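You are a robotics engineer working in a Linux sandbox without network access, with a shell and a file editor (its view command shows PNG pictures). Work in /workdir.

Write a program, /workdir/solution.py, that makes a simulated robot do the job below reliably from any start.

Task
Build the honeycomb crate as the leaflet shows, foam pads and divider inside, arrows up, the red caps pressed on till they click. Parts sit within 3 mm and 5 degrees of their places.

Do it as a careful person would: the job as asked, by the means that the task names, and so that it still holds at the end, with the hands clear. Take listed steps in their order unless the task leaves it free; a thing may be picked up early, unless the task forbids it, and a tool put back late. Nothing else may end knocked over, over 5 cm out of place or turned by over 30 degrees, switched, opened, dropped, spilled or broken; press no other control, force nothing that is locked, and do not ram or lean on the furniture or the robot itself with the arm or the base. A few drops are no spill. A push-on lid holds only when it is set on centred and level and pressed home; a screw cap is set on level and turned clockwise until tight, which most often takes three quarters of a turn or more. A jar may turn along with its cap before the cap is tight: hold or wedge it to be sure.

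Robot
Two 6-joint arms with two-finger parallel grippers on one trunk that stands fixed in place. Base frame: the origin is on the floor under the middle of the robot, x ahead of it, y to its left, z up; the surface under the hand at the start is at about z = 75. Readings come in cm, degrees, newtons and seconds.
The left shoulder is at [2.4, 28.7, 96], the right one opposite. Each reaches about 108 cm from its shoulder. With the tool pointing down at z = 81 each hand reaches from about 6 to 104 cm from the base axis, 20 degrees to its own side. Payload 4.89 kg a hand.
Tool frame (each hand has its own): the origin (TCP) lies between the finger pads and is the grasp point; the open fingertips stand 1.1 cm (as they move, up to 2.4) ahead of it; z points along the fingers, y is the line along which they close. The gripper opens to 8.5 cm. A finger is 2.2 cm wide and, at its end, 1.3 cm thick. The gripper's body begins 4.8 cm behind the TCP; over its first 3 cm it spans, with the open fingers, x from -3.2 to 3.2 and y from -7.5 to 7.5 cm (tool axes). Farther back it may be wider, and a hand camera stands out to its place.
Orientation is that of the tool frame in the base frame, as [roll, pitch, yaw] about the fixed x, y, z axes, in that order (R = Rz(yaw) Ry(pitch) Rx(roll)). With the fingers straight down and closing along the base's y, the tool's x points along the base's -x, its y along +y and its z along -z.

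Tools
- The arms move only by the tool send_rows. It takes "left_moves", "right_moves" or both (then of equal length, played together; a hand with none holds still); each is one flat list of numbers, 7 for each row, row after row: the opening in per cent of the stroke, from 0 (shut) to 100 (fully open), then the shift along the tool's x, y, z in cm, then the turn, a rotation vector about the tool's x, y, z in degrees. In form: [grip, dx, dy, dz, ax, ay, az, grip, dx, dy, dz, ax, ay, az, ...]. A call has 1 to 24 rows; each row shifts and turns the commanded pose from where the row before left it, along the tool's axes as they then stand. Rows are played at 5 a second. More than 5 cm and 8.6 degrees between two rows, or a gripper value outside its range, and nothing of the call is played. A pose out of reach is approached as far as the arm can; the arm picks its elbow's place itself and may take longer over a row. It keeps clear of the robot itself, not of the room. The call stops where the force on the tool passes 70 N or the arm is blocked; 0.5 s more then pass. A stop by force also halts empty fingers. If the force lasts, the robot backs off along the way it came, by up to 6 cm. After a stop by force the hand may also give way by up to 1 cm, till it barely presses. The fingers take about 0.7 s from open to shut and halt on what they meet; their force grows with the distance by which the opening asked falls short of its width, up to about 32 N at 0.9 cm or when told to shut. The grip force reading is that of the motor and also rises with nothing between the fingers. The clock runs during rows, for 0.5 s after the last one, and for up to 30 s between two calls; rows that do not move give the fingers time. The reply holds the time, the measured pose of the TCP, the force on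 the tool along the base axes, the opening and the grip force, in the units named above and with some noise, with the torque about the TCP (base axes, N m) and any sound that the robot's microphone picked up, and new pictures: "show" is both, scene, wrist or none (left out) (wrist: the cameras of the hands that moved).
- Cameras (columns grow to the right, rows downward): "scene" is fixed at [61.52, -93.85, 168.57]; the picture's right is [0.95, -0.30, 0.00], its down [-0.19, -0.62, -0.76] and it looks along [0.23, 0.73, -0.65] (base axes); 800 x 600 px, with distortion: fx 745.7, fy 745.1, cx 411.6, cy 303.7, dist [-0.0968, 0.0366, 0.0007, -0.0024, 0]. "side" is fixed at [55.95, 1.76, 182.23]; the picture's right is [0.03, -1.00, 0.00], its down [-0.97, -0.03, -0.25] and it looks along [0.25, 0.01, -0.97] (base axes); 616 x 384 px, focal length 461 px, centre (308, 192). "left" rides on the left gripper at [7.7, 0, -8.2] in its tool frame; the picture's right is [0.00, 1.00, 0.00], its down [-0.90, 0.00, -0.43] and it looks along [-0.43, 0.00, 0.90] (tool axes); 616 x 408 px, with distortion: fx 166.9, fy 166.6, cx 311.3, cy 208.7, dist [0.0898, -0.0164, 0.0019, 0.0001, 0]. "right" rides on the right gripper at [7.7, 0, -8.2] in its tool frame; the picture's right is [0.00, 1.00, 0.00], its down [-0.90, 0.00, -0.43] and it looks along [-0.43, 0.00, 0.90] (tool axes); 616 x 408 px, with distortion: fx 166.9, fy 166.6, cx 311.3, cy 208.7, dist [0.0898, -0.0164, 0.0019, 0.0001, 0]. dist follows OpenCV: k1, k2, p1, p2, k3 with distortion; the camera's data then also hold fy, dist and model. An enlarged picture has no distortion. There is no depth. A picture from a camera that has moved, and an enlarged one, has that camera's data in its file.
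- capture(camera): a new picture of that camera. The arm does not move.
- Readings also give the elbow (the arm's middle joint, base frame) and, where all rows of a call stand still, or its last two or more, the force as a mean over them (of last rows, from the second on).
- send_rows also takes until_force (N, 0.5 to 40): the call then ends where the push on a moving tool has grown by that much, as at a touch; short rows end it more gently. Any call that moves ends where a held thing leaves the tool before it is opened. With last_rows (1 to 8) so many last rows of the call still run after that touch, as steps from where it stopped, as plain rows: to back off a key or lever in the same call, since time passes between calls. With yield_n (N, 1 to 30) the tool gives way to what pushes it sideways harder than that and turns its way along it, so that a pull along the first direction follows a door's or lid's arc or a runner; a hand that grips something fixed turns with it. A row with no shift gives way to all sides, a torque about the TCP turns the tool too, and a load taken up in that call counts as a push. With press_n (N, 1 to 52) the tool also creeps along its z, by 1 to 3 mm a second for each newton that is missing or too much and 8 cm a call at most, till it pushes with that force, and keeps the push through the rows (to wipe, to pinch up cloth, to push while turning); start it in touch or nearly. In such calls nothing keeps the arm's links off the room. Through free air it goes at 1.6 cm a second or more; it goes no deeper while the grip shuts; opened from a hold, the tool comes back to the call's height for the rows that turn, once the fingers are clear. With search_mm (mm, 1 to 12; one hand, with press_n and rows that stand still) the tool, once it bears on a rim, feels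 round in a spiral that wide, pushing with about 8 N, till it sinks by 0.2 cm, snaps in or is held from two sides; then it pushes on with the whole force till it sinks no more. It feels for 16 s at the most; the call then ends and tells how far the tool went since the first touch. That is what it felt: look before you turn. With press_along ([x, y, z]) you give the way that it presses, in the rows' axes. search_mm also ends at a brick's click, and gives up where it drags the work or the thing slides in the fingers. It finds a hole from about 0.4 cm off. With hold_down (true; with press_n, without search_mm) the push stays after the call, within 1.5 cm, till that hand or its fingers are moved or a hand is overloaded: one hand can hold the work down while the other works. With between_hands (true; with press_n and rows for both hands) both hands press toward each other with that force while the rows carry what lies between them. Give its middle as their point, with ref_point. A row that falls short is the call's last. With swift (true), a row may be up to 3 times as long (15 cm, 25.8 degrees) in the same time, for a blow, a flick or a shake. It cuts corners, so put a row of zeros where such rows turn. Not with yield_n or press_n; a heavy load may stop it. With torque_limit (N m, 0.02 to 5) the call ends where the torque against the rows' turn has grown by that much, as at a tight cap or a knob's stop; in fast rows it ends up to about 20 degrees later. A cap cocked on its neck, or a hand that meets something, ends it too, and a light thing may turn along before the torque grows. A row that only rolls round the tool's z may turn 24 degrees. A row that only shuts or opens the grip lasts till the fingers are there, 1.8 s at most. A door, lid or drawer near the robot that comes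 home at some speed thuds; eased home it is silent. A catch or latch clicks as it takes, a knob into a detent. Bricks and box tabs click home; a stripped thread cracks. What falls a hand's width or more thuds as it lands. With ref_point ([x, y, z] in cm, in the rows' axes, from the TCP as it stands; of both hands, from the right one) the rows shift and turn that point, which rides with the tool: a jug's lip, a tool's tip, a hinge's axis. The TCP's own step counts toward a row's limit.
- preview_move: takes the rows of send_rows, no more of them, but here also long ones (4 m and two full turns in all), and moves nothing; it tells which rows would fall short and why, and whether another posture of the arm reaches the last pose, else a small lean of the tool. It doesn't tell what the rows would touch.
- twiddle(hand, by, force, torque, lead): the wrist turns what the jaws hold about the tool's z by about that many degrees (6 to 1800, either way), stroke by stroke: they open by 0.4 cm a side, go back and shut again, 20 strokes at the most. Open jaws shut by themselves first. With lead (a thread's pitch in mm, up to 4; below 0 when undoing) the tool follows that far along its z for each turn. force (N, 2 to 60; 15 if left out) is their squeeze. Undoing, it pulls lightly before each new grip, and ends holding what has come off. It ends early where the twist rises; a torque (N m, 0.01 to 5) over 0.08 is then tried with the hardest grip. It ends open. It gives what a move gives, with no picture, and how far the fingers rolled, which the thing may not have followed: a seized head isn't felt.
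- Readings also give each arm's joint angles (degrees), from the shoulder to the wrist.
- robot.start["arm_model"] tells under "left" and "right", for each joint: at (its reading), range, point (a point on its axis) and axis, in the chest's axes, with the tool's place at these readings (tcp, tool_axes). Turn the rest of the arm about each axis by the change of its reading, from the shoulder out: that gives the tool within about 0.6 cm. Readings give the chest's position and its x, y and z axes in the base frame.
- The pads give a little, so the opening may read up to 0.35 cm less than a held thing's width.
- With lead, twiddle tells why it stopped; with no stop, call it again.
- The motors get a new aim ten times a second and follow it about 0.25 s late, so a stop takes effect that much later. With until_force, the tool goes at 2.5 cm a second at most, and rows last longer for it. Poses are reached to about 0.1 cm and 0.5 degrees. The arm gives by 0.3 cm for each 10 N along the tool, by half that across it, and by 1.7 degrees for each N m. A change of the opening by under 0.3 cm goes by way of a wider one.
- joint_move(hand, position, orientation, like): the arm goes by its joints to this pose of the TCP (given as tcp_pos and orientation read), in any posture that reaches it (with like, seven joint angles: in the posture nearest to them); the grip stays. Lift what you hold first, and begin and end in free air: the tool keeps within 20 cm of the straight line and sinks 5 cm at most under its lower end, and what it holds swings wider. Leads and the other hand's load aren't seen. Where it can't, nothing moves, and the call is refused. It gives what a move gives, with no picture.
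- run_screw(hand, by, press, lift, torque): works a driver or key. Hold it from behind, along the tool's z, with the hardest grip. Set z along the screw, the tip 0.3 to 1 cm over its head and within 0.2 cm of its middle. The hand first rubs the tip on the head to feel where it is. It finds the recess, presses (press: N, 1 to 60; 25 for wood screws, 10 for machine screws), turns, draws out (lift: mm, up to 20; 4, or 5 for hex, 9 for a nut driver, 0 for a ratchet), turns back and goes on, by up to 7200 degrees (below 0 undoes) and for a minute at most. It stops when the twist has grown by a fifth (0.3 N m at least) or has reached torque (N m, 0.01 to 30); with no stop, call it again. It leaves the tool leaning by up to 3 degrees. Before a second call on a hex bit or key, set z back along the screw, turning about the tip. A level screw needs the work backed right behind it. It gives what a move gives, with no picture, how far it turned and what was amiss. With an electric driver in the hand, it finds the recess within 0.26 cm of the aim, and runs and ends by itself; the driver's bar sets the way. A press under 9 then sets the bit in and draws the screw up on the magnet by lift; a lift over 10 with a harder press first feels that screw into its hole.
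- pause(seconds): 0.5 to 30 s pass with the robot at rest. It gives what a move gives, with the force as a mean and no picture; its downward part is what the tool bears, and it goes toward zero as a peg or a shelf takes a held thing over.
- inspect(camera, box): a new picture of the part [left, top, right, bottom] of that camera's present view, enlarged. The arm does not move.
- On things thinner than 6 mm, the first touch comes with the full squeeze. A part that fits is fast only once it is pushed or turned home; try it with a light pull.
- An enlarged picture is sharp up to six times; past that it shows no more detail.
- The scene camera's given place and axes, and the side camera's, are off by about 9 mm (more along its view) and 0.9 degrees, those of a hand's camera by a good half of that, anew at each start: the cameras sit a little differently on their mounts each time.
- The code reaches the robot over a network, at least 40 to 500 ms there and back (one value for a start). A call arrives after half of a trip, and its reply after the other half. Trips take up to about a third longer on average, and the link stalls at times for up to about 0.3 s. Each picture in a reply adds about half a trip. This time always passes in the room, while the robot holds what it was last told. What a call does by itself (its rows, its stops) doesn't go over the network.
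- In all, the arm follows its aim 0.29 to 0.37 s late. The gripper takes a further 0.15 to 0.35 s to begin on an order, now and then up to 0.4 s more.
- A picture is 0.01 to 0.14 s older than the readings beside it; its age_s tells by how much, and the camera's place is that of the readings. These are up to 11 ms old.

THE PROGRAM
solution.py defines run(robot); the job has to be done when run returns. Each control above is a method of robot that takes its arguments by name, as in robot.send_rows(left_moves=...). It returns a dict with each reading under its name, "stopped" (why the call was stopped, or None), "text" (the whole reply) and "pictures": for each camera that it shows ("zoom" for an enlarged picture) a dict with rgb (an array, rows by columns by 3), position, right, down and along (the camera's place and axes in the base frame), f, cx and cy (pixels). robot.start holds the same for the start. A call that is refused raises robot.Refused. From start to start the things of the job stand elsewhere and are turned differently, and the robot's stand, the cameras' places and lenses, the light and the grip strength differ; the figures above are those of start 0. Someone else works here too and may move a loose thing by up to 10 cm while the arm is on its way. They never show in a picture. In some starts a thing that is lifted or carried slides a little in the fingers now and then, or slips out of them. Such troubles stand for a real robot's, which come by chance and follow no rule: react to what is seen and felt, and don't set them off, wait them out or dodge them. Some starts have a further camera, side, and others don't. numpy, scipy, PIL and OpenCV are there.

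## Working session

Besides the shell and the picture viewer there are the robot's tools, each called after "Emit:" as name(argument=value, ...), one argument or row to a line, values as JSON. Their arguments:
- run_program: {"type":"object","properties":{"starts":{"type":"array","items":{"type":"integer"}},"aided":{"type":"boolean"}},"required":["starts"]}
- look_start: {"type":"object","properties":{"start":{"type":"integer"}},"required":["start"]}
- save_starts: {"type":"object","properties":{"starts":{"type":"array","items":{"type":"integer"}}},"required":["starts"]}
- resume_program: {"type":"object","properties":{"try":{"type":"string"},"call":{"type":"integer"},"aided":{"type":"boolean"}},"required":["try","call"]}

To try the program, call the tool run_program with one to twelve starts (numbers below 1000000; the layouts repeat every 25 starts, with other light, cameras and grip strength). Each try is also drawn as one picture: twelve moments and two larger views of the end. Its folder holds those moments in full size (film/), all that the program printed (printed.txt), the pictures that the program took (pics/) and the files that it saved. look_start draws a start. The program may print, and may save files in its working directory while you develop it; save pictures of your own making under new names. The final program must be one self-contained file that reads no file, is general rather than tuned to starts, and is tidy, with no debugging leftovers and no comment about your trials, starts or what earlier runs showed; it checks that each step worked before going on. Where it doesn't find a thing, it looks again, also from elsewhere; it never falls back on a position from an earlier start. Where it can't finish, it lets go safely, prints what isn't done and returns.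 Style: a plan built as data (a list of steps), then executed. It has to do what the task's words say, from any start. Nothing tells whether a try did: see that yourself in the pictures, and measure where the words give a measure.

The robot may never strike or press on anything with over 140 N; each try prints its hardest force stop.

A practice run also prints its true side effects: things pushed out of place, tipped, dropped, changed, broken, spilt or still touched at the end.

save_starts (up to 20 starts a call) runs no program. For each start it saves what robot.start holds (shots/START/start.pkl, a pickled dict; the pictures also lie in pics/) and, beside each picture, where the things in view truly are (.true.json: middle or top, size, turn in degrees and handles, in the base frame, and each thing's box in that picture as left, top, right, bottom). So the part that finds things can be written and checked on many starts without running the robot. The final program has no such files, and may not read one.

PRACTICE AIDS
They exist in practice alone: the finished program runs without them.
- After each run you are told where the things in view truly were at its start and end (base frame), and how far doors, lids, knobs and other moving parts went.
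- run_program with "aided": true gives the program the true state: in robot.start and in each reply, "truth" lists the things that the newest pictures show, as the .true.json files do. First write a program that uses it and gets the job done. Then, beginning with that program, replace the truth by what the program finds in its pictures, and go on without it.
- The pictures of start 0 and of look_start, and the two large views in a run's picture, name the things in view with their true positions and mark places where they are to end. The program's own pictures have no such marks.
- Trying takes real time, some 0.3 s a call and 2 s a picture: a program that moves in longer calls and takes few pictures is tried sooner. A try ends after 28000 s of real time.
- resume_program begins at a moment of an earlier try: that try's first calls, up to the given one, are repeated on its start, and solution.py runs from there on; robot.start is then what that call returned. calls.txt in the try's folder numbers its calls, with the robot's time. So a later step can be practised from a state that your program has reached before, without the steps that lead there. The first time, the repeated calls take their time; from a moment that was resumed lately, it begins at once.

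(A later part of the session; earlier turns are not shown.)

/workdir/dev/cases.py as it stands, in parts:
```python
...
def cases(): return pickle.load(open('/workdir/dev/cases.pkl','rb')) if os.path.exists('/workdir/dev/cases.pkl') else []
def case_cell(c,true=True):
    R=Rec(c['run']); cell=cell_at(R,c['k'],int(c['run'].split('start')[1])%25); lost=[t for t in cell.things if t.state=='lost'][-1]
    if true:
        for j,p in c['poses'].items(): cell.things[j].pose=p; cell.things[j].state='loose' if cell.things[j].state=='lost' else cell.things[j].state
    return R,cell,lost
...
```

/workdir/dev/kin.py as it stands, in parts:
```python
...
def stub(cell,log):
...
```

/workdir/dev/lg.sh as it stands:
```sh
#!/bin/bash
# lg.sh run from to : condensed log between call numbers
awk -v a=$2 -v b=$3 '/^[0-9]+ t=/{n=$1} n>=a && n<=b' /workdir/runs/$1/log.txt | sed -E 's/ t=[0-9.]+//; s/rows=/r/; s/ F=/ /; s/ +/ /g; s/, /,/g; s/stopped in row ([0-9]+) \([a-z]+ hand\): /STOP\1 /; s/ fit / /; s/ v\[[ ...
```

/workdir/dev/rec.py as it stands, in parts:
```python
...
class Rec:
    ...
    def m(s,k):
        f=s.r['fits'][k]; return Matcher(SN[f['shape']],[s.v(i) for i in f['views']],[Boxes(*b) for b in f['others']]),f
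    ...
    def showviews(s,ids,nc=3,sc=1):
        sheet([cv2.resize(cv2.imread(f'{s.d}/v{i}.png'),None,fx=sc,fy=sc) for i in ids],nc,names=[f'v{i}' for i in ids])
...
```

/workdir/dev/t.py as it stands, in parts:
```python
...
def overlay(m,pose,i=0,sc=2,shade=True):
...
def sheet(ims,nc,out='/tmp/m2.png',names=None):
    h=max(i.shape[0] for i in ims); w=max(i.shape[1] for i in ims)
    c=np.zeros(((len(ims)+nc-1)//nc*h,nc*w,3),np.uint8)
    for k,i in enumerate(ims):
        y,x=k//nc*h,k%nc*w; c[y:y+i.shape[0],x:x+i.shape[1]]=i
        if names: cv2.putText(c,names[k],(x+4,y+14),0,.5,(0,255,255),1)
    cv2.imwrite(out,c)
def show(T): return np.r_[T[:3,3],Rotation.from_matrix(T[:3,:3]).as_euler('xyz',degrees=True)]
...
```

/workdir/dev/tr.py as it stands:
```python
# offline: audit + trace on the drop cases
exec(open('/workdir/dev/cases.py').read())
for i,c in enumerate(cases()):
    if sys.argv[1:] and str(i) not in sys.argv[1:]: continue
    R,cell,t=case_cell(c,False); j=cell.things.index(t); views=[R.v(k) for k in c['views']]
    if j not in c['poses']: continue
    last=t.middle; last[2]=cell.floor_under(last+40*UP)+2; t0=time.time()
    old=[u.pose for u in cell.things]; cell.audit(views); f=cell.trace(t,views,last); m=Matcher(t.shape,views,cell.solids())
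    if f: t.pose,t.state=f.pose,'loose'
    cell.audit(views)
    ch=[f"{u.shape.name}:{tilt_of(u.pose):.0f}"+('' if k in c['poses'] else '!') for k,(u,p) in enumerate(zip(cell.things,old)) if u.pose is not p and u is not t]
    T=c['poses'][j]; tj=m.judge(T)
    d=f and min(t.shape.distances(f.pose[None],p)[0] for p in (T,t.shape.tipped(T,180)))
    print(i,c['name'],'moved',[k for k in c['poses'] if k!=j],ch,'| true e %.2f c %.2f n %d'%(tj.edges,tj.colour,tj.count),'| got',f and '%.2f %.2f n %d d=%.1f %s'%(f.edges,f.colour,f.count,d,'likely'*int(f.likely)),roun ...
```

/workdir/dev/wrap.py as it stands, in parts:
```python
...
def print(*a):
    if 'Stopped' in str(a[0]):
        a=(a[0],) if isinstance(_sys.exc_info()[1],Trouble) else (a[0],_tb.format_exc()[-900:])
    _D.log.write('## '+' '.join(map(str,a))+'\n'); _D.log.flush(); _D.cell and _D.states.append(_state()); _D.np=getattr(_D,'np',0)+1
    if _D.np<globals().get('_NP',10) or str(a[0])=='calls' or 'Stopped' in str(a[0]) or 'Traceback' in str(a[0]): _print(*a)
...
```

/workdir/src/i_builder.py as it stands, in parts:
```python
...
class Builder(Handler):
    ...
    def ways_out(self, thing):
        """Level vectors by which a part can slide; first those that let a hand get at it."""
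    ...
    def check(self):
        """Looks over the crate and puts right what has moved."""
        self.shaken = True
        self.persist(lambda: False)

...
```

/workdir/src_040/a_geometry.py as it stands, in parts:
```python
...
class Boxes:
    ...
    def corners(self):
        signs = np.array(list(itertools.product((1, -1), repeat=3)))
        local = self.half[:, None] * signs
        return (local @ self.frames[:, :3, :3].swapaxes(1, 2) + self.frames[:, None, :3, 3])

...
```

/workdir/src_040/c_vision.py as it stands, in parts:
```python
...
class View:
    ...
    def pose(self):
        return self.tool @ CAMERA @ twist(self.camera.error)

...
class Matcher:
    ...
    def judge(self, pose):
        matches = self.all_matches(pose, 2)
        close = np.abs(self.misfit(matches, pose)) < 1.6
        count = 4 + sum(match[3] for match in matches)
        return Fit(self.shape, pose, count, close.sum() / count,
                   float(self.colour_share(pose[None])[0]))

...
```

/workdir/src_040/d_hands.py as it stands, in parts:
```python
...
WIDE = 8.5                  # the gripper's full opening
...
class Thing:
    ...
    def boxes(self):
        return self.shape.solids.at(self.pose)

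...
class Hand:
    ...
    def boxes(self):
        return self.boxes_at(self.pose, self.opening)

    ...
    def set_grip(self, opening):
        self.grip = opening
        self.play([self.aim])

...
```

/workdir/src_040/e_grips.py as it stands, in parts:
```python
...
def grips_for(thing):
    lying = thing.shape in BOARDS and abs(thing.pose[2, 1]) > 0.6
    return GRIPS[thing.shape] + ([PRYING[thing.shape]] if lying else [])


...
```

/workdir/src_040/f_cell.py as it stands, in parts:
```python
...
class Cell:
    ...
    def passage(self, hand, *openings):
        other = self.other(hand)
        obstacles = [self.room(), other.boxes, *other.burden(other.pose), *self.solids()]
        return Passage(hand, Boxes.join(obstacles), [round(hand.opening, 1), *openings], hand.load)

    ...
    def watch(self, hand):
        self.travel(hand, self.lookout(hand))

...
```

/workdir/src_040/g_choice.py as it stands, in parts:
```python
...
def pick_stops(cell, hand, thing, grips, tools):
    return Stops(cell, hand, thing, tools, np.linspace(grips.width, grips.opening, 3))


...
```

```bash
cd /workdir; dev/lg.sh 040_start83 417 914 | grep -vE '^ fit[0-9]+ (discover )?(post|pad|base|divider|long wall)' | awk '/ [LR] r[0-9]/{ if ($0 ~ /STOP|r1 /) print; next} /discover/{next} {print}' | cut -c1-125 | head -120
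```

```text
417 R r1 [72.56,-13.5,101.85] [179.8,-0.3,-138.3] w=0.01 [-0.1 0.7 0.2] 
## DROP short wall row 6
## the short wall slipped out of the fingers; trying again
 fit230 short wall [ 71.29 -15.02 93.19 1.88 -5.46 35.56] e=0.35 c=0.55 err [ 8.4 2.47 21.64] tilt 5.8/110
 fit231 short wall [ 67.13 -22.64 74.73 5.22 -9.23 82.85] e=0.54 c=0.88 err [ 4.88 -5.59 3.12] tilt 10.6/110
 fit232 short wall [ 73.66 -7.22 79.37 -4.77 -8.69 -170.65] e=0.40 c=0.79 err [11.87 10.39 7.77] tilt 9.9/110
 fit239 short wall [ 66.98 -19.51 78.23 109.92 6.93 -108.02] e=0.95 c=0.96 err [-0. 0.03 0.05] tilt 109.8/110
 fit240 short wall [ 67.49 -19.73 75.44 90. -0. -111.01] e=0.32 c=0.85 err [ 0.25 -0.04 -1.06] tilt 90.0/110
 fit241 short wall [ 66.99 -19.49 78.17 109.88 6.54 -108.11] e=0.93 c=0.93 err [ 0.01 0.05 -0.01] tilt 109.7/110
 fit242 short wall [ 66.98 -19.51 78.23 109.92 6.93 -108.01] e=0.95 c=0.96 err [-0. 0.03 0.05] tilt 109.8/110
 fit256 short wall [ 74.84 14.4 80.14 0.46 -1.68 -179.42] e=0.89 c=0.96 err [-0.01 -0.05 -0.19] tilt 1.7/0
446 R r1 6 [62.58,-17.83,80.05] [-180.0,0.3,-134.7] w=0.0 [ 0.4 0.4 -0.2] 
447 R r4 3 [62.58,-17.8,79.94] [-180.0,0.3,-134.7] w=0.0 [-0.2 0.1 0.4] STOP3 the force on the tool changed by as much as was
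448 R r4 12 [62.75,-17.59,80.0] [180.0,0.1,-134.8] w=0.0 [0.1 0.1 1.3] STOP3 the force on the tool changed by as much as was 
 fit257 short wall [ 66.95 -19.49 78.16 109.7 6.71 -108.02] e=0.96 c=0.98 err [-0.04 0.05 -0. ] tilt 109.6/110
 fit258 short wall [ 67.81 -25.11 74.96 -5.93 7.94 86.51] e=0.58 c=0.86 err [ 4.74 -6.5 3.37] tilt 9.9/110
 fit259 short wall [ 76.33 -8. 80.15 6.68 2.62 178.15] e=0.46 c=0.59 err [13.53 10.48 8.59] tilt 7.2/110
 fit260 short wall [ 66.97 -19.52 78.26 110.18 6.79 -108.02] e=0.96 c=0.94 err [-0.01 0.02 0.05] tilt 110.0/110
 fit261 short wall [ 67.48 -19.73 75.44 90. -0. -110.3 ] e=0.45 c=0.85 err [ 0.22 -0.1 -1.06] tilt 90.0/110
 fit262 short wall [ 66.99 -19.52 78.16 109.7 6.71 -108.06] e=0.96 c=0.95 err [ 0. 0.02 -0. ] tilt 109.6/110
 fit263 short wall [ 66.98 -19.51 78.21 109.7 6.85 -108.01] e=0.96 c=0.95 err [-0.01 0.02 0.04] tilt 109.6/110
 fit277 short wall [ 74.88 14.45 80.21 0.08 -1.48 -179.6 ] e=0.96 c=0.93 err [ 0.01 -0.04 -0.12] tilt 1.5/0
481 R r1 6 [62.53,-17.84,80.06] [179.9,0.0,-107.8] w=0.0 [-0.2 -0.3 0.3] 
482 R r1 6 [62.65,-17.95,80.04] [179.9,0.0,-107.8] w=0.0 [-0.4 -0.2 0.5] 
483 R r4 3 [62.62,-17.97,79.87] [179.9,0.0,-107.8] w=0.0 [ 0. -0.1 0.6] STOP3 the force on the tool changed by as much as was
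484 R r4 12 [62.63,-17.49,79.87] [179.9,0.1,-107.7] w=0.0 [0.5 0.6 0.5] STOP3 the force on the tool changed by as much as was
491 R r1 [63.75,-13.22,97.45] [179.8,24.2,79.9] w=8.49 [ 0.1 -0.6 0.5] 
 fit278 short wall [ 67.13 -19. 78.24 109.69 7.06 -108. ] e=0.63 c=0.83 err [0.14 0.54 0.07] tilt 109.5/110
 fit279 short wall [ 68.13 -24.23 76.96 -8.24 8.42 87.06] e=0.56 c=0.78 err [ 4.85 -5.57 5.33] tilt 11.8/110
 fit280 short wall [ 76.23 -8.27 79.99 8.78 -0.28 -170.94] e=0.49 c=0.66 err [13.53 10.38 8.41] tilt 8.8/110
 fit287 short wall [ 66.97 -19.5 78.23 -109.86 -6.8 72.02] e=0.97 c=0.89 err [-0.02 0.03 0.05] tilt 109.7/110
 fit288 short wall [ 67.47 -19.42 75.44 -90. 0. 72.01] e=0.45 c=0.76 err [ 0.14 0.02 -1.06] tilt 90.0/110
 fit289 short wall [ 66.97 -19.5 78.18 -109.78 -6.72 72.01] e=0.96 c=0.88 err [-0.02 0.03 0.01] tilt 109.6/110
 fit290 short wall [ 66.97 -19.5 78.23 -109.86 -6.8 72.01] e=0.97 c=0.89 err [-0.02 0.03 0.05] tilt 109.7/110
 fit304 short wall [ 75.03 14.49 80.06 0.35 -0.41 -179.98] e=0.89 c=0.93 err [ 0.07 0.03 -0.27] tilt 0.5/0
516 R r4 3 [62.58,-17.88,79.95] [-179.9,0.0,134.9] w=0.02 [-0.3 -0.4 1.3] STOP2 the force on the tool changed by as much as w
517 R r4 12 [62.73,-17.79,80.01] [-179.9,0.0,134.9] w=0.02 [-0.8 0.4 0.8] STOP3 the force on the tool changed by as much as w
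528 R r1 [65.38,-19.25,94.43] [-179.9,24.0,-60.2] w=8.52 [ 0.1 0.4 -0.1] 
 fit305 short wall [ 66.96 -19.5 78.22 -109.81 -6.47 72. ] e=0.96 c=0.97 err [-0.03 0.03 0.05] tilt 109.7/110
 fit306 short wall [ 68.09 -23.91 74.66 -8.45 4.75 83.82] e=0.54 c=0.87 err [ 4.81 -5.52 3.06] tilt 9.7/110
 fit307 short wall [ 76.71 -8.02 80.66 7.01 7.33 -179.87] e=0.45 c=0.65 err [13.48 10.49 9.06] tilt 10.1/110
 fit308 short wall [ 66.97 -19.49 78.25 -109.96 -6.73 72.01] e=0.96 c=0.89 err [-0.02 0.05 0.06] tilt 109.8/110
 fit309 short wall [ 67.48 -19.42 75.44 -90. 0. 72.18] e=0.41 c=0.78 err [ 0.14 0. -1.06] tilt 90.0/110
 fit310 short wall [ 66.97 -19.48 78.22 -109.81 -6.47 72.01] e=0.97 c=0.90 err [-0.02 0.04 0.05] tilt 109.7/110
 fit311 short wall [ 66.97 -19.48 78.23 -109.82 -6.65 72.07] e=0.97 c=0.90 err [-0.02 0.05 0.05] tilt 109.7/110
 fit325 short wall [ 75.05 14.39 80.26 0.28 0.06 -179.89] e=0.92 c=0.94 err [ 0.04 -0.08 -0.06] tilt 0.3/0
549 R r1 6 [62.56,-17.79,80.09] [179.9,0.4,134.9] w=0.01 [ 0.5 -0.9 -0.1] 
550 R r4 3 [62.55,-17.86,79.93] [179.9,0.4,134.9] w=0.01 [-0.4 -0.4 0.2] STOP3 the force on the tool changed by as much as wa
551 R r4 12 [62.76,-17.54,80.02] [-179.8,0.5,134.8] w=0.01 [-1.1 0.4 1.6] STOP3 the force on the tool changed by as much as w
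 fit326 short wall [ 67.08 -19.26 78.45 -110.45 -3.66 73.16] e=0.85 c=0.97 err [0.05 0.09 0.22] tilt 110.4/110
 fit327 short wall [ 67.92 -25.34 75.05 -6.15 7.64 87.06] e=0.62 c=0.89 err [ 4.82 -6.75 3.45] tilt 9.8/110
 fit328 short wall [ 75.24 -6.59 79.96 7.07 -9.04 178.11] e=0.35 c=0.72 err [13.43 11.9 8.34] tilt 11.5/110
 fit329 short wall [ 66.94 -19.51 78.29 -110.22 -6.84 72. ] e=0.97 c=0.86 err [-0.04 0.03 0.09] tilt 110.1/110
 fit330 short wall [ 67.45 -19.3 75.44 -90. 0. 71.53] e=0.44 c=0.88 err [ 0.13 0.18 -1.06] tilt 90.0/110
 fit331 short wall [ 66.94 -19.45 78.45 -110.45 -3.66 71.73] e=0.85 c=0.88 err [-0.05 0.01 0.22] tilt 110.4/110
 fit332 short wall [ 66.94 -19.51 78.29 -110.22 -6.85 72. ] e=0.97 c=0.86 err [-0.04 0.03 0.09] tilt 110.1/110
 fit346 short wall [ 74.97 14.46 80.07 0.39 -0.72 -179.58] e=0.93 c=0.95 err [ 0.03 -0.01 -0.25] tilt 0.8/0
582 R r1 6 [62.48,-17.82,80.09] [-180.0,0.0,-134.9] w=0.0 [-0.6 -0.4 0.2] 
583 R r1 6 [62.59,-17.93,80.22] [-180.0,0.0,-134.9] w=0.0 [ 0.7 -0.5 -0.9] 
584 R r4 3 [62.59,-17.85,79.94] [-180.0,0.0,-134.9] w=0.0 [-0.1 -0.3 -0.2] STOP3 the force on the tool changed by as much as 
585 R r4 12 [62.81,-17.6,80.02] [180.0,0.0,-134.8] w=0.0 [0.1 1.6 0.3] STOP3 the force on the tool changed by as much as was 
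590 R r1 [64.59,-20.96,94.09] [-179.8,0.0,100.0] w=8.5 [-0.1 -0.2 -0.6] 
 fit347 short wall [ 66.95 -19.52 78.25 -110.22 -6.73 72.07] e=0.96 c=0.94 err [-0.03 0.01 0.04] tilt 110.1/110
 fit348 short wall [ 68.16 -22.56 74.86 -7.72 -8.75 85.03] e=0.61 c=0.89 err [ 4.83 -5.35 3.23] tilt 11.6/110
 fit349 short wall [ 75.26 -7.75 79.78 4.28 -9.28 -173.32] e=0.49 c=0.66 err [13.41 10.61 8.18] tilt 10.2/110
 fit350 short wall [ 66.98 -19.5 78.24 -109.86 -6.69 72.02] e=0.97 c=0.89 err [-0.01 0.03 0.06] tilt 109.7/110
 fit351 short wall [ 67.43 -19.44 75.44 -90. 0. 71.77] e=0.42 c=0.80 err [ 0.11 0.02 -1.06] tilt 90.0/110
 fit352 short wall [ 66.96 -19.5 78.25 -110.22 -6.73 72.07] e=0.97 c=0.89 err [-0.02 0.03 0.04] tilt 110.1/110
 fit353 short wall [ 66.96 -19.49 78.26 -110.21 -6.66 72.04] e=0.97 c=0.89 err [-0.02 0.03 0.05] tilt 110.1/110
 fit367 short wall [ 74.88 14.41 80.17 0.4 -1.45 -179.62] e=0.93 c=0.95 err [ 0. -0.06 -0.16] tilt 1.5/0
618 R r1 6 [62.38,-17.8,80.18] [167.6,-0.2,-107.8] w=0.01 [ 0.1 0.5 -0.6] 
619 R r4 3 [62.41,-17.79,79.73] [167.6,-0.1,-107.8] w=0.01 [-0.8 0.2 0.1] STOP3 the force on the tool changed by as much as w
620 R r4 12 [62.46,-17.37,79.73] [167.6,-0.1,-107.7] w=0.01 [-0.3 -0.5 0.3] STOP3 the force on the tool changed by as much as
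 fit368 short wall [ 67.07 -18.98 78.46 -110.94 -5.67 71.81] e=0.64 c=0.73 err [0.11 0.54 0.2 ] tilt 110.8/110
 fit369 short wall [ 67.11 -24.42 75.31 -5. 6.25 81.37] e=0.59 c=0.84 err [ 4.16 -5.92 3.74] tilt 8.0/110
 fit370 short wall [ 75.35 -7.47 79.62 9.61 -5.29 -172.23] e=0.60 c=0.72 err [13.09 11.31 8.01] tilt 11.0/110
 fit377 short wall [ 66.97 -19.49 78.27 110.04 6.83 -107.97] e=0.96 c=0.97 err [-0.02 0.05 0.08] tilt 109.9/110
 fit378 short wall [ 67.65 -19.11 75.44 90. 0. -106.75] e=0.43 c=0.82 err [ 0.28 0.22 -1.06] tilt 90.0/110
 fit379 short wall [ 66.96 -19.48 78.26 110.23 6.52 -107.99] e=0.95 c=0.97 err [-0.02 0.05 0.05] tilt 110.1/110
 fit380 short wall [ 66.97 -19.49 78.27 110.04 6.83 -107.97] e=0.96 c=0.97 err [-0.02 0.05 0.08] tilt 109.9/110
 fit394 short wall [ 74.9 14.28 80.06 1.38 -0.85 -179.6 ] e=0.91 c=0.91 err [-0.03 -0.1 -0.26] tilt 1.6/0
654 R r1 6 [62.49,-17.86,80.19] [-179.8,-0.2,-63.1] w=0.0 [-0.2 0.3 0. ] 
655 R r1 6 [62.59,-17.87,80.09] [-179.8,-0.2,-63.1] w=0.0 [-0.2 -0.1 0.6] 
656 R r4 3 [62.59,-17.86,79.92] [-179.8,-0.2,-63.1] w=0.0 [-0.4 0.4 0.3] STOP3 the force on the tool changed by as much as wa
657 R r6 12 [62.81,-17.67,79.97] [179.7,-0.3,-63.3] w=0.0 [0.4 0.8 1.1] STOP3 the force on the tool changed by as much as was
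 fit395 short wall [ 68.38 -18.5 78.54 107.46 3.19 -98.81] e=0.42 c=0.90 err [1.1 0.21 0.55] tilt 107.4/110
 fit396 short wall [ 67.58 -25.49 76.75 -1.48 5.72 88.35] e=0.57 c=0.83 err [ 4.87 -7.09 5.2 ] tilt 5.9/110
 fit397 short wall [ 75.76 -8.11 80.24 8.45 -0.79 -179.24] e=0.49 c=0.56 err [13.22 10.52 8.66] tilt 8.5/110
 fit404 short wall [ 66.96 -19.52 78.2 110.15 6.59 -108.11] e=0.96 c=0.97 err [-0.01 0.01 0. ] tilt 110.0/110
 fit405 short wall [ 67.4 -19.81 75.44 90. -0. -110.27] e=0.35 c=0.87 err [ 0.14 -0.19 -1.06] tilt 90.0/110
 fit406 short wall [ 66.97 -19.52 78.2 109.9 6.71 -108.11] e=0.96 c=0.97 err [-0.02 0.02 0.02] tilt 109.8/110
 fit407 short wall [ 66.98 -19.53 78.18 109.89 6.61 -108.15] e=0.97 c=0.97 err [-0.01 0.01 0. ] tilt 109.8/110
 fit421 short wall [ 74.87 14.37 80.15 0.8 -1.39 -179.89] e=0.95 c=0.96 err [-0.01 -0.06 -0.18] tilt 1.6/0
690 R r1 6 [62.33,-18.22,80.19] [-180.0,-14.8,-134.7] w=0.01 [-0.4 0.4 0.9] 
691 R r4 3 [62.35,-18.2,79.88] [-180.0,-14.9,-134.7] w=0.01 [-0.5 0. 0.1] STOP3 the force on the tool changed by as much as w
692 R r4 12 [62.55,-17.88,79.97] [-180.0,-15.4,-134.8] w=0.01 [0.4 0.9 0.9] STOP4 the force on the tool changed by as much as
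699 R r1 [65.34,-19.32,94.42] [179.9,24.1,-59.9] w=8.52 [ 0.5 0.7 -0.8] 
 fit422 short wall [ 66.96 -19.5 78.19 109.7 6.71 -107.98] e=0.97 c=0.98 err [-0.03 0.03 0.02] tilt 109.6/110
 fit423 short wall [ 67.39 -25.43 76.15 -2.35 5.28 88.36] e=0.51 c=0.81 err [ 4.6 -7.07 4.59] tilt 5.8/110
 fit424 short wall [ 75.69 -7.96 80.06 8.68 0.71 179.84] e=0.50 c=0.58 err [13.03 10.69 8.48] tilt 8.7/110
 fit425 short wall [ 66.98 -19.51 78.19 109.82 6.71 -108.06] e=0.96 c=0.97 err [-0.01 0.03 0.01] tilt 109.7/110
 fit426 short wall [ 67.44 -19.4 75.44 90. -0. -108.19] e=0.43 c=0.72 err [ 0.12 0.05 -1.06] tilt 90.0/110
 fit427 short wall [ 66.99 -19.51 78.19 109.7 6.71 -108.06] e=0.95 c=0.97 err [-0.01 0.03 0.02] tilt 109.6/110
 fit428 short wall [ 66.98 -19.51 78.19 109.82 6.71 -108.05] e=0.95 c=0.97 err [-0.01 0.03 0.01] tilt 109.7/110
 fit442 short wall [ 75.01 14.32 80.02 1.11 -0.37 -179.82] e=0.92 c=0.92 err [ 0.04 -0.08 -0.3 ] tilt 1.2/0
728 R r4 3 [62.7,-17.73,79.9] [167.8,0.0,134.9] w=0.0 [-0.5 0.3 2.3] STOP3 the force on the tool changed by as much as was as
729 R r4 12 [62.79,-17.62,79.96] [167.7,0.0,134.9] w=0.0 [-0.2 -1. 0.6] STOP3 the force on the tool changed by as much as was
 fit443 short wall [ 66.95 -19.51 78.18 109.86 6.7 -108.03] e=0.98 c=0.96 err [-0.04 0.03 0. ] tilt 109.7/110
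 fit444 short wall [ 68.21 -24.14 74.98 -9.27 6.52 83.62] e=0.57 c=0.84 err [ 4.88 -5.6 3.35] tilt 11.3/110
 fit445 short wall [ 76.53 -8.23 79.47 10.27 7.78 -175.44] e=0.42 c=0.67 err [13.2 10.5 7.82] tilt 12.9/110
 fit446 short wall [ 66.97 -19.52 78.25 110.2 6.79 -108.02] e=0.97 c=0.97 err [-0.01 0.02 0.05] tilt 110.1/110
 fit447 short wall [ 67.27 -19.52 75.44 90. -0. -109.58] e=0.47 c=0.83 err [-0.01 0.05 -1.06] tilt 90.0/110
 fit448 short wall [ 66.98 -19.51 78.18 109.86 6.7 -108.04] e=0.97 c=0.97 err [-0. 0.02 0. ] tilt 109.7/110
 fit449 short wall [ 66.97 -19.52 78.25 110.2 6.8 -108.02] e=0.97 c=0.97 err [-0.01 0.02 0.05] tilt 110.1/110
 fit463 short wall [ 75.06 14.35 80.16 0.45 -0.01 179.91] e=0.94 c=0.94 err [ 0.06 -0.11 -0.16] tilt 0.5/0
762 R r1 6 [62.72,-17.93,80.14] [179.9,0.0,-63.2] w=0.01 [-0.3 -0.2 0.5] 
763 R r1 6 [62.54,-17.8,80.16] [179.9,-0.1,-63.2] w=0.01 [ 0.4 -0.8 -1.1] 
764 R r1 6 [62.63,-17.88,80.08] [179.9,0.0,-63.2] w=0.01 [ 0.3 0.2 -0.6] 
765 R r4 3 [62.58,-17.9,79.89] [179.9,-0.1,-63.2] w=0.01 [0.6 0.9 1. ] STOP3 the force on the tool changed by as much as was 
766 R r4 12 [62.83,-17.7,79.96] [179.6,-0.2,-63.3] w=0.01 [0. 0.1 1.2] STOP3 the force on the tool changed by as much as was 
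```

```bash
cd /workdir; dev/lg.sh 040_start90 415 454 | grep -vE '^ fit[0-9]+ (discover )?(post|pad|base|divider)' | awk '/ [LR] r[0-9]/{ if ($0 ~ /STOP/) print; next} /discover/{next} {print}' | cut -c1-125 | head -24; echo; dev/lg.sh 040_start90 692 945 | grep -vE '^ fit[0-9]+ (discover )?(post|pad|base|divider|long)' | awk '/ [LR] r[0-9]/{ if ($0 ~ /STOP| r1 \[/) print; next} /discover/{next} /e=0.[0-7]/{next} {print}' | cut -c1-112 | head -50
```

```text
 fit244 long wall [82.33 3.98 80.34 -0.47 -0.35 90.52] e=0.95 c=0.93 err [-0.01 -0.05 0.01] tilt 0.6/0
 fit245 long wall [ 76.84 -24.2 76.74 -50.7 0.1 89.79] e=0.60 c=0.33 err [ 0.09 0.22 -0.01] tilt 50.7/50
 fit246 long wall [ 76.79 -24.2 76.67 -50.69 0.51 90.12] e=0.60 c=0.33 err [ 0.04 0.22 -0.08] tilt 50.7/50
## the long wall is not where it was; trying again
 fit247 long wall [ 76.68 -24.37 76.78 -50.46 0.04 90.03] e=0.98 c=0.97 err [-0.05 0.03 0.05] tilt 50.5/50
 fit248 long wall [ 75.84 -24.67 75.41 -7.09 6.55 89.25] e=0.58 c=0.76 err [2.33 0.3 0.41] tilt 9.6/50
 fit249 long wall [66.43 3.56 80.99 4.49 0.24 89.48] e=0.75 c=0.64 err [-15.48 -0.42 0.65] tilt 4.5/0
 fit250 long wall [ 76.72 -24.39 76.76 -50.67 0.04 89.94] e=0.98 c=0.95 err [-0.03 0.02 0.02] tilt 50.7/50
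 fit251 long wall [ 78.42 -24.41 76.29 -90. 0. 89.95] e=0.53 c=0.92 err [ 0.54 -0.01 -3.61] tilt 90.0/50
 fit252 long wall [ 76.71 -24.39 76.78 -50.46 0.04 89.92] e=0.98 c=0.95 err [-0.03 0.01 0.05] tilt 50.5/50
 fit253 long wall [ 76.7 -24.39 76.78 -50.46 0.04 89.92] e=0.98 c=0.96 err [-0.03 0.02 0.04] tilt 50.5/50
 fit265 long wall [82.34 3.94 80.23 -0.01 0.02 90.07] e=0.97 c=0.94 err [ 0.04 -0.05 -0.1 ] tilt 0.0/0
 fit266 long wall [ 76.73 -24.18 76.78 -50.46 0.04 89.18] e=0.55 c=0.33 err [-0. 0.27 0.04] tilt 50.5/50
 fit267 long wall [ 76.75 -24.18 76.79 -50.46 -0.06 89.09] e=0.55 c=0.33 err [0.01 0.27 0.06] tilt 50.5/50
## the long wall is not where it was; trying again

 fit427 short wall [ 75.1 14.57 80.29 0. 0. -179.64] e=0.87 c=0.88 err [ 0.1 0.07 -0.03] tilt 0.0/0
 fit428 short wall [ 75.16 14.54 80.19 -0.11 -0.11 -179.9 ] e=0.90 c=0.88 err [ 0.17 0.03 -0.13] tilt 0.2/0
 fit429 short wall [ 75.16 14.54 80.19 -0.11 -0.11 -179.9 ] e=0.90 c=0.88 err [ 0.17 0.03 -0.13] tilt 0.2/0
== 15 slide in a short wall
699 R r4 3 [72.75,-23.84,83.26] [-179.7,-15.1,-135.2] w=0.01 [ 0.1 0.3 -0.1] STOP3 the force on the tool changed
711 R r1 [76.31,-24.29,95.32] [-179.6,24.1,-59.8] w=8.49 [-0.8 -0.1 0.5] 
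 fit438 short wall [ 69.02 -22.67 77.27 79.7 -0.09 89.98] e=0.91 c=0.97 err [ 0.01 0.03 -0.04] tilt 79.7/80
 fit440 short wall [ 69.01 -22.67 77.29 80.25 -0.01 90. ] e=0.91 c=0.97 err [ 0.02 0.03 -0.07] tilt 80.3/80
 fit441 short wall [ 69.01 -22.67 77.31 80.25 -0.19 90.03] e=0.91 c=0.97 err [ 0.01 0.03 -0.05] tilt 80.3/80
724 L r1 [79.39,5.33,101.55] [-179.7,0.1,-159.8] w=8.55 [ 0.3 -0.2 0.2] 
 fit454 short wall [ 75.08 14.77 80.12 -1.28 -0.14 -179.86] e=0.96 c=0.92 err [ 0.09 0.16 -0.2 ] tilt 1.3/0
732 R r4 3 [73.89,-22.61,81.1] [179.8,0.3,135.0] w=0.0 [-3.8 0.1 7.5] STOP4 the force on the tool changed by as 
750 R r1 [75.41,-20.51,95.17] [179.6,23.8,60.0] w=8.52 [ 0.1 -0.3 -0.5] 
 fit464 short wall [ 69.02 -22.83 77.29 80.06 -0.01 89.97] e=0.98 c=0.96 err [ 0.02 -0.04 -0.05] tilt 80.1/80
 fit466 short wall [ 69. -22.83 77.38 80.93 0.04 89.96] e=0.97 c=0.96 err [ 0.01 -0.04 -0.04] tilt 80.9/80
 fit467 short wall [ 69.02 -22.83 77.29 80.06 -0.01 89.97] e=0.98 c=0.96 err [ 0.02 -0.04 -0.05] tilt 80.1/80
 fit480 short wall [ 75.02 14.42 80.29 0.31 -0.15 -179.92] e=0.96 c=0.90 err [ 0.03 -0.05 -0.03] tilt 0.3/0
 fit481 short wall [ 69. -22.85 77.29 80.06 -0.01 90.15] e=0.93 c=0.93 err [ 0. -0.04 -0.05] tilt 80.1/80
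 fit482 short wall [ 69. -22.85 77.3 80.06 -0.01 90.15] e=0.93 c=0.93 err [-0. -0.04 -0.05] tilt 80.1/80
769 R r9 6 [77.72,-25.79,81.27] [155.4,0.2,-90.1] w=5.03 [-0.1 0.7 2.5] STOP9 the force on the tool changed by a
770 R r1 [77.73,-25.79,81.28] [155.3,0.2,-90.1] w=5.03 [-0.1 -0.6 1.7] 
## the fingers did not get hold of the short wall; trying again
 fit483 short wall [ 69.01 -22.87 77.28 80.46 -0.1 90.2 ] e=0.91 c=0.98 err [ 0.02 -0.06 -0.09] tilt 80.5/80
785 R r1 [71.38,-23.87,95.07] [180.0,23.9,-159.7] w=8.52 [ 0.7 -0.1 -0.2] 
 fit486 short wall [ 69.01 -22.84 77.23 79.67 -0.05 90. ] e=0.90 c=0.97 err [ 0.01 -0.04 -0.08] tilt 79.7/80
 fit488 short wall [ 69. -22.84 77.28 80.46 -0.1 90.03] e=0.91 c=0.97 err [ 0.01 -0.04 -0.09] tilt 80.5/80
 fit489 short wall [ 69. -22.84 77.3 80.46 -0.06 90.02] e=0.90 c=0.97 err [ 0. -0.04 -0.08] tilt 80.5/80
 fit502 short wall [ 75.08 14.46 80.14 0.47 -0.03 179.96] e=0.97 c=0.94 err [ 0.09 -0. -0.18] tilt 0.5/0
801 R r4 3 [73.81,-22.94,81.1] [-179.9,0.3,-134.7] w=0.0 [-2. 0. 7.3] STOP4 the force on the tool changed by as 
 fit511 short wall [ 68.99 -23.04 77.33 80.78 -0.2 90.18] e=0.89 c=0.97 err [ 0. -0.03 -0.07] tilt 80.8/80
 fit513 short wall [ 69. -23.05 77.32 80.65 -0.33 90.2 ] e=0.89 c=0.97 err [ 0.01 -0.03 -0.08] tilt 80.7/80
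 fit514 short wall [ 68.99 -23.05 77.33 80.78 -0.24 90.18] e=0.89 c=0.97 err [ 0. -0.03 -0.07] tilt 80.8/80
 fit527 short wall [ 75.09 14.43 80.31 0.31 0.52 -179.8 ] e=0.95 c=0.94 err [ 0.04 -0.04 -0.01] tilt 0.6/0
838 R r4 3 [73.81,-23.01,81.08] [179.9,0.1,-134.4] w=0.0 [-3.4 -0.4 6.2] STOP4 the force on the tool changed by 
839 R r12 12 [75.77,-21.17,81.09] [179.9,0.0,-134.4] w=0.0 [ 0.1 -0.1 -0.3] STOP8 the force on the tool changed 
846 R r1 [77.35,-22.04,95.26] [-179.8,24.3,-100.1] w=8.5 [ 0. -1. 0.6] 
 fit536 short wall [ 70.32 -21.73 77.5 82.41 -0.06 89.28] e=0.97 c=0.96 err [-0.05 0.01 -0.04] tilt 82.4/82
 fit538 short wall [ 70.32 -21.73 77.5 82.41 0.08 89.29] e=0.97 c=0.96 err [-0.05 0.01 -0.04] tilt 82.4/82
 fit539 short wall [ 70.32 -21.73 77.5 82.41 -0.04 89.3 ] e=0.97 c=0.96 err [-0.05 0.01 -0.04] tilt 82.4/82
 fit552 short wall [ 75.02 14.43 80.24 0.38 0.01 179.98] e=0.96 c=0.94 err [ 0.02 -0.04 -0.09] tilt 0.4/0
869 R r4 3 [75.22,-21.78,80.93] [179.8,0.3,134.8] w=0.0 [0.1 0.9 0.4] STOP4 the force on the tool changed by as 
870 R r7 12 [75.34,-21.85,80.97] [179.8,0.3,134.9] w=0.0 [-0.4 -0.1 0.8] STOP3 the force on the tool changed by 
 fit561 short wall [ 70.42 -21.64 77.51 77.97 -0.01 88.84] e=0.94 c=0.97 err [-0.01 0.06 0.04] tilt 78.0/78
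 fit563 short wall [ 70.42 -21.63 77.49 78.15 0.01 88.84] e=0.94 c=0.97 err [-0.01 0.07 0.01] tilt 78.1/78
 fit564 short wall [ 70.41 -21.64 77.52 78.15 -0.02 88.85] e=0.94 c=0.97 err [-0.02 0.06 0.04] tilt 78.1/78
897 L r1 [72.77,5.86,101.74] [-179.3,24.4,140.9] w=8.55 [-0.6 0.4 0.2] 
 fit577 short wall [ 75.09 14.42 80.25 0.33 -0.12 -179.92] e=0.97 c=0.92 err [ 0.1 -0.05 -0.08] tilt 0.3/0
901 R r1 [80.15,-24.69,84.79] [-156.7,0.0,88.9] w=4.98 [-1.1 -0.8 -0.4] 
 fit578 short wall [ 70.42 -21.65 77.49 78.15 0.01 88.75] e=0.94 c=0.92 err [-0.01 0.04 0.01] tilt 78.1/78
 fit579 short wall [ 70.42 -21.65 77.49 78.15 0.03 88.74] e=0.94 c=0.92 err [-0.01 0.04 0.02] tilt 78.1/78
```

```bash
cd /workdir; python3 - <<'E'
exec(open('/workdir/dev/rec.py').read())
R=Rec('040_start90'); m,f=R.m(245); v=f['views'][0]
sheet([cv2.imread(f'{R.d}/v{v}.png'),overlay(m,f['result'],0,1)],2,names=['a','b'])
print(R.r['views'][v]['balance'], show(R.r['views'][v]['tool']))
im=m.views[0].rgb; print(im.shape)
E
```

```text
[0.974 0.974 1.057] [ 65.47 -33.44  85.79 129.3   -6.1   97.9 ]
(411, 616, 3)
```

View /tmp/m2.png

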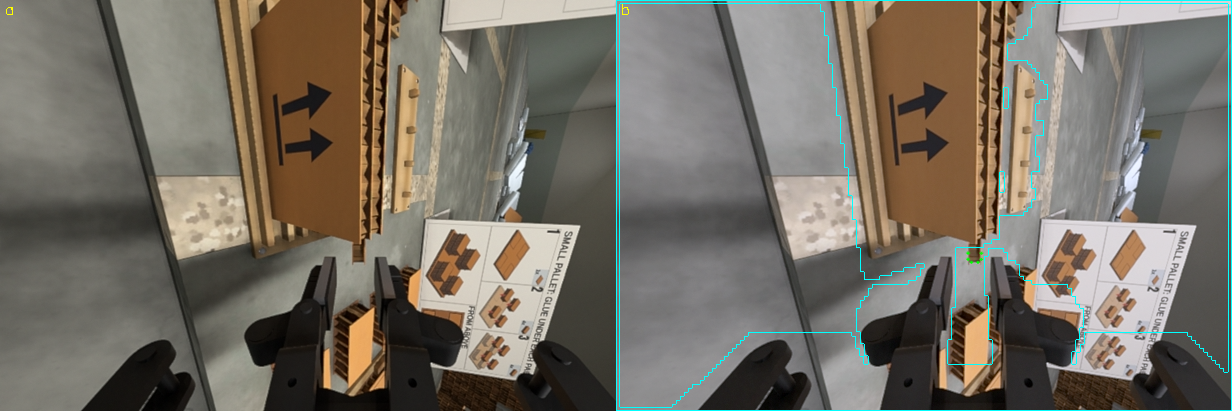

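```bash
cd /workdir; cat > /tmp/e.py <<'E'
import sys; sys.argv=['x']
exec(open('/workdir/dev/kin.py').read())
R,cell,t=case_cell(cases()[77]); log=[]; stub(cell,log)
for h in cell.hands: h.load=None; h.set_grip(WIDE); cell.watch(h)
print(t.boxes.corners()[0].round(1))
for g in grips_for(t):
  for h in cell.hands:
    tools=t.pose@g.approaches; p=pick_stops(cell,h,t,g,tools); n0=(~p.checked).sum(); ids=np.nonzero(~p.checked)[0]
    gaps=p.passage.gaps(tools[ids]) if len(ids) else np.zeros(1)
    p.check(ids); print(len(tools),h.side,n0,np.isfinite(p.costs).sum(),np.sort(gaps)[-3:].round(2))
print([w.round(1) for w in cell.ways_out(t)])
R=Rec('040_start83'); R.showviews(R.r['fits'][239]['views'],3,0.75)
E
python3 /tmp/e.py; dev/lg.sh 040_start83 900 914 | grep ' [LR] r' | cut -c1-110
```

```text
[[ 56.1 -22.   74.6]
 [ 64.9 -25.3  77.9]
 [ 56.5 -22.   73.6]
 [ 65.2 -25.3  77. ]
 [ 59.9 -10.4  76. ]
 [ 68.7 -13.7  79.3]
 [ 60.3 -10.4  75. ]
 [ 69.  -13.7  78.4]]
1478 left 0 0 [0.]
1478 right 0 0 [0.]
1288 left 0 0 [0.]
1288 right 0 0 [0.]
528 left 17 0 [-0.86 -0.44 -0.2 ]
528 right 88 0 [-0.2  -0.12 -0.12]
[array([1.3, 0.7, 0. ]), array([1.1, 1.1, 0. ]), array([0.5, 1.4, 0. ]), array([  0.1, -13.5,   0. ]), array([ 0.7, -1.3,  0. ])]
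901 L r16 [72.82,6.01,101.61] [-179.1,24.7,140.5] w=8.53 [-0.7 0.1 -0.3] 
903 L r16 [76.67,6.58,101.78] [179.3,24.9,59.6] w=8.53 [ 0. -0.3 -0.7] 
905 L r23 [62.53,-17.99,83.91] [167.2,0.1,27.2] w=0.0 [ 0.1 0.1 -0.2] 
906 L r4 10 [62.6,-17.74,82.09] [167.2,0.1,27.2] w=0.0 [-0.1 -0.4 0.4] 
907 L r4 6 [62.78,-17.98,80.13] [167.2,0.1,27.2] w=0.0 [0.1 0.4 0.1] 
908 L r1 6 [62.66,-18.06,80.14] [167.2,0.1,27.2] w=0.0 [ 0.5 -0.3 0.1] 
909 L r4 3 [62.66,-18.07,79.91] [167.2,0.1,27.2] w=0.0 [-1.1 -0.3 0.1] STOP3 the force on the tool changed by 
910 L r4 12 [62.97,-17.88,80.04] [166.8,0.6,27.1] w=0.0 [ 0.1 -0.4 -0.3] STOP4 the force on the tool changed b
911 L r2 20 [62.95,-17.93,80.57] [166.8,0.7,27.1] w=0.0 [0.9 0.6 0.9] 
912 L r5 10 [62.7,-17.58,82.49] [166.8,0.7,27.1] w=0.0 [0.7 0.4 0.4] 
913 L r24 10 [61.6,-16.94,83.06] [166.9,0.0,27.6] w=0.0 [-0.6 0.9 -0.1] ['can: row 4 (row 4: the arm would mee
914 L r24 10 [61.6,-16.94,83.06] [166.9,0.0,27.6] w=0.0 [-0.1 0. 1.4] ['can: row 1 (row 1: the arm would meet 
```

View /tmp/m2.png

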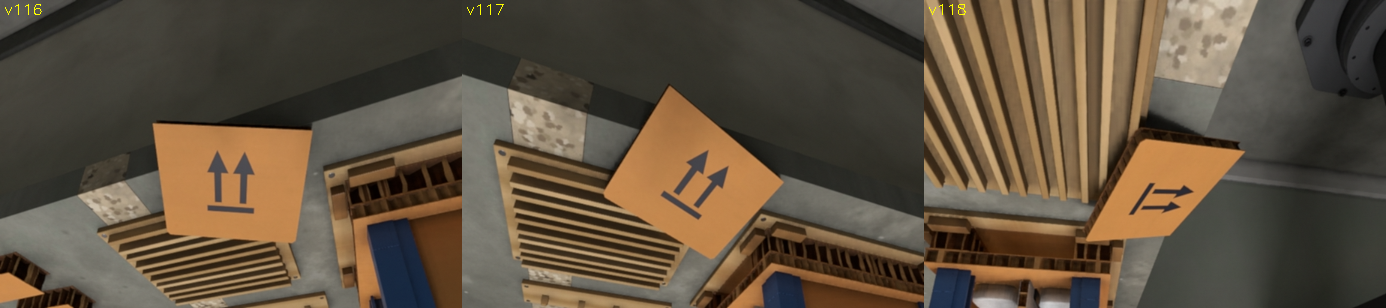

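```bash
cd /workdir; python3 - <<'E'
exec(open('/workdir/dev/rec.py').read())
import collections
C=collections.defaultdict(list)
for s in (81,86,89,90,91):
    R=Rec(f'040_start{s}')
    for k,f in enumerate(R.r['fits']):
        if f['kind']=='fit' and len(f['views'])==1 and f['tries']==500 and f['spread'][0]==0.4 and f['shape']!='base':
            m,_=R.m(k); j=m.judge(f['result']); C[f['shape']].append((int(j.count),round(float(j.edges),2)))
for k,v in C.items(): print(k,sorted(v)[:9],np.median([a for a,b in v]))
E
python3 dev/tr.py 69
```

```text
pad [(102, 0.95), (102, 0.95), (102, 0.96), (102, 0.96), (102, 0.96), (102, 0.96), (102, 0.96), (102, 0.96), (102, 0.96)] 102.0
cap [(32, 0.81), (46, 0.72), (52, 0.79), (52, 0.79), (52, 0.79), (52, 0.81), (52, 0.81), (52, 0.81), (52, 0.81)] 52.0
post [(161, 0.92), (165, 0.89), (165, 0.91), (165, 0.93), (165, 0.93), (165, 0.96), (165, 0.96), (169, 0.85), (169, 0.93)] 191.0
divider [(76, 0.86), (76, 0.88), (76, 0.89), (78, 0.92), (78, 0.92), (104, 0.88), (135, 0.85), (144, 0.94)] 78.0
long wall [(10, 0.6), (11, 0.55), (11, 0.64), (11, 0.64), (12, 0.67), (12, 0.67), (16, 0.75), (24, 0.75), (27, 0.7)] 72.0
short wall [(56, 0.89), (58, 0.78), (58, 0.78), (58, 0.81), (58, 0.84), (58, 0.84), (58, 0.86), (58, 0.88), (58, 0.91)] 88.0
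lid [(161, 0.93), (202, 0.25), (203, 0.97), (204, 0.89), (204, 0.95), (204, 0.97), (205, 0.9), (205, 0.98)] 204.0
69 long wall moved [] [] | true e 0.85 c 0.94 n 309 | got 0.69 0.92 n 510 d=20.2 likely 20
```

```bash
cd /workdir; dev/lg.sh 040_start85 233 413 | grep -vE '^ fit[0-9]+ (discover )?(pad|base|divider|short)' | awk '/ [LR] r[0-9]/{ if ($0 ~ /STOP/ ) print; next} /discover/{next} /e=0.[0-7]/{next} {k=$2 $3 int($4) int($5); if(k!=p)print; p=k}' | cut -c1-100 | head -60
```

```text
## DROP post row 9
## the post slipped out of the fingers; trying again
 fit129 long wall [ 79.69 -24.45 75.84 -12.63 0.04 90.07] e=0.94 c=0.94 err [-0.1 0.05 -0.1 ] tilt 1
 fit142 post [ 91.56 -18.24 77.12 128.79 74.86 -56.83] e=0.80 c=0.89 err [-2.57 -0.09 -1.84] tilt 99
 fit152 post [ 81.01 -17.14 75.94 -5.53 -81.56 -179.03] e=0.85 c=0.89 err [-0.75 0.1 -0.1 ] tilt 81.
 fit155 post [ 80.96 -17.06 76.29 -81.49 9.1 -93.26] e=0.84 c=0.88 err [-0.62 0.27 -0.91] tilt 81.6/
 fit180 post [ 81.16 -17.22 75.96 0.17 -81.7 175.45] e=0.85 c=0.89 err [-0.6 0.06 -0.08] tilt 81.7/8
 fit182 post [ 80.94 -17.15 75.81 -4.22 -82.03 179.67] e=0.82 c=0.84 err [-0.81 0.1 -0.28] tilt 82.1
 fit185 post [ 81.16 -17.24 75.96 81.7 0.48 85.54] e=0.80 c=0.73 err [-0.51 1.14 -0.09] tilt 81.7/82
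 fit195 post [ 80.74 -17.15 75.74 1.39 -81.09 173.86] e=0.87 c=0.86 err [-1.04 0.09 -0.23] tilt 81.1
 fit213 post [ 93.48 -16. 77.13 -90.2 44.22 -117.32] e=0.89 c=0.95 err [ 0.03 -0.01 0.04] tilt 90.1/
 fit219 post [ 67.83 14.41 80.32 -0.2 -0.02 -89.59] e=0.92 c=0.76 err [ 0.01 -0.03 0.07] tilt 0.2/0
 fit220 post [ 82.29 14.46 80.32 -0.02 -0.13 179.8 ] e=0.86 c=0.74 err [-0.04 0.01 0.07] tilt 0.1/0
## the post is not where it was; trying again
 fit233 post [ 81.74 -17.24 76. -3.9 -81.72 179.46] e=0.91 c=0.94 err [-0.02 0.02 -0.05] tilt 81.7/8
 fit244 post [ 67.89 14.5 80.26 0.08 0.27 -89.53] e=0.86 c=0.89 err [0.04 0.03 0.01] tilt 0.3/0
 fit245 post [ 82.33 14.5 80.2 0.11 -0.18 179.13] e=0.89 c=0.90 err [-0. 0.07 -0.04] tilt 0.2/0
 fit246 post [ 81.77 -17.22 76. -3.9 -81.72 179.46] e=0.80 c=0.84 err [ 0.02 0.05 -0.05] tilt 81.7/8
 fit250 post [ 76.66 -7.87 96.14 -76.2 -76.29 53.2 ] e=0.85 c=0.95 err [-0.07 -0.05 -0.09] tilt 86.8
 hold post True 0.10 0.8 
 fit256 post [67.87 -6.63 84.85 -0.17 0.29 -0.29] e=0.87 c=0.91 err [-0.05 -0.06 0.09] tilt 0.3/0
 hold post True 0.21 0.4 
411 L r3 8 [68.53,-6.62,89.51] [179.8,0.1,-89.0] w=3.11 [0. 0.4 0.8] STOP3 the force on the tool cha
 fit261 post [67.91 -6.59 80.27 0. 0. 0.27] e=0.88 c=0.94 err [-0.04 -0.04 0.02] tilt 0.0/0
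 fit262 post [67.9 -6.61 80.34 -0.05 -0.03 0.43] e=0.88 c=0.94 err [-0.05 -0.06 0.09] tilt 0.1/0
 fit263 post [67.91 -6.61 80.34 -0.05 -0.04 0.45] e=0.88 c=0.94 err [-0.05 -0.06 0.09] tilt 0.1/0
== 8 set a corner post
```

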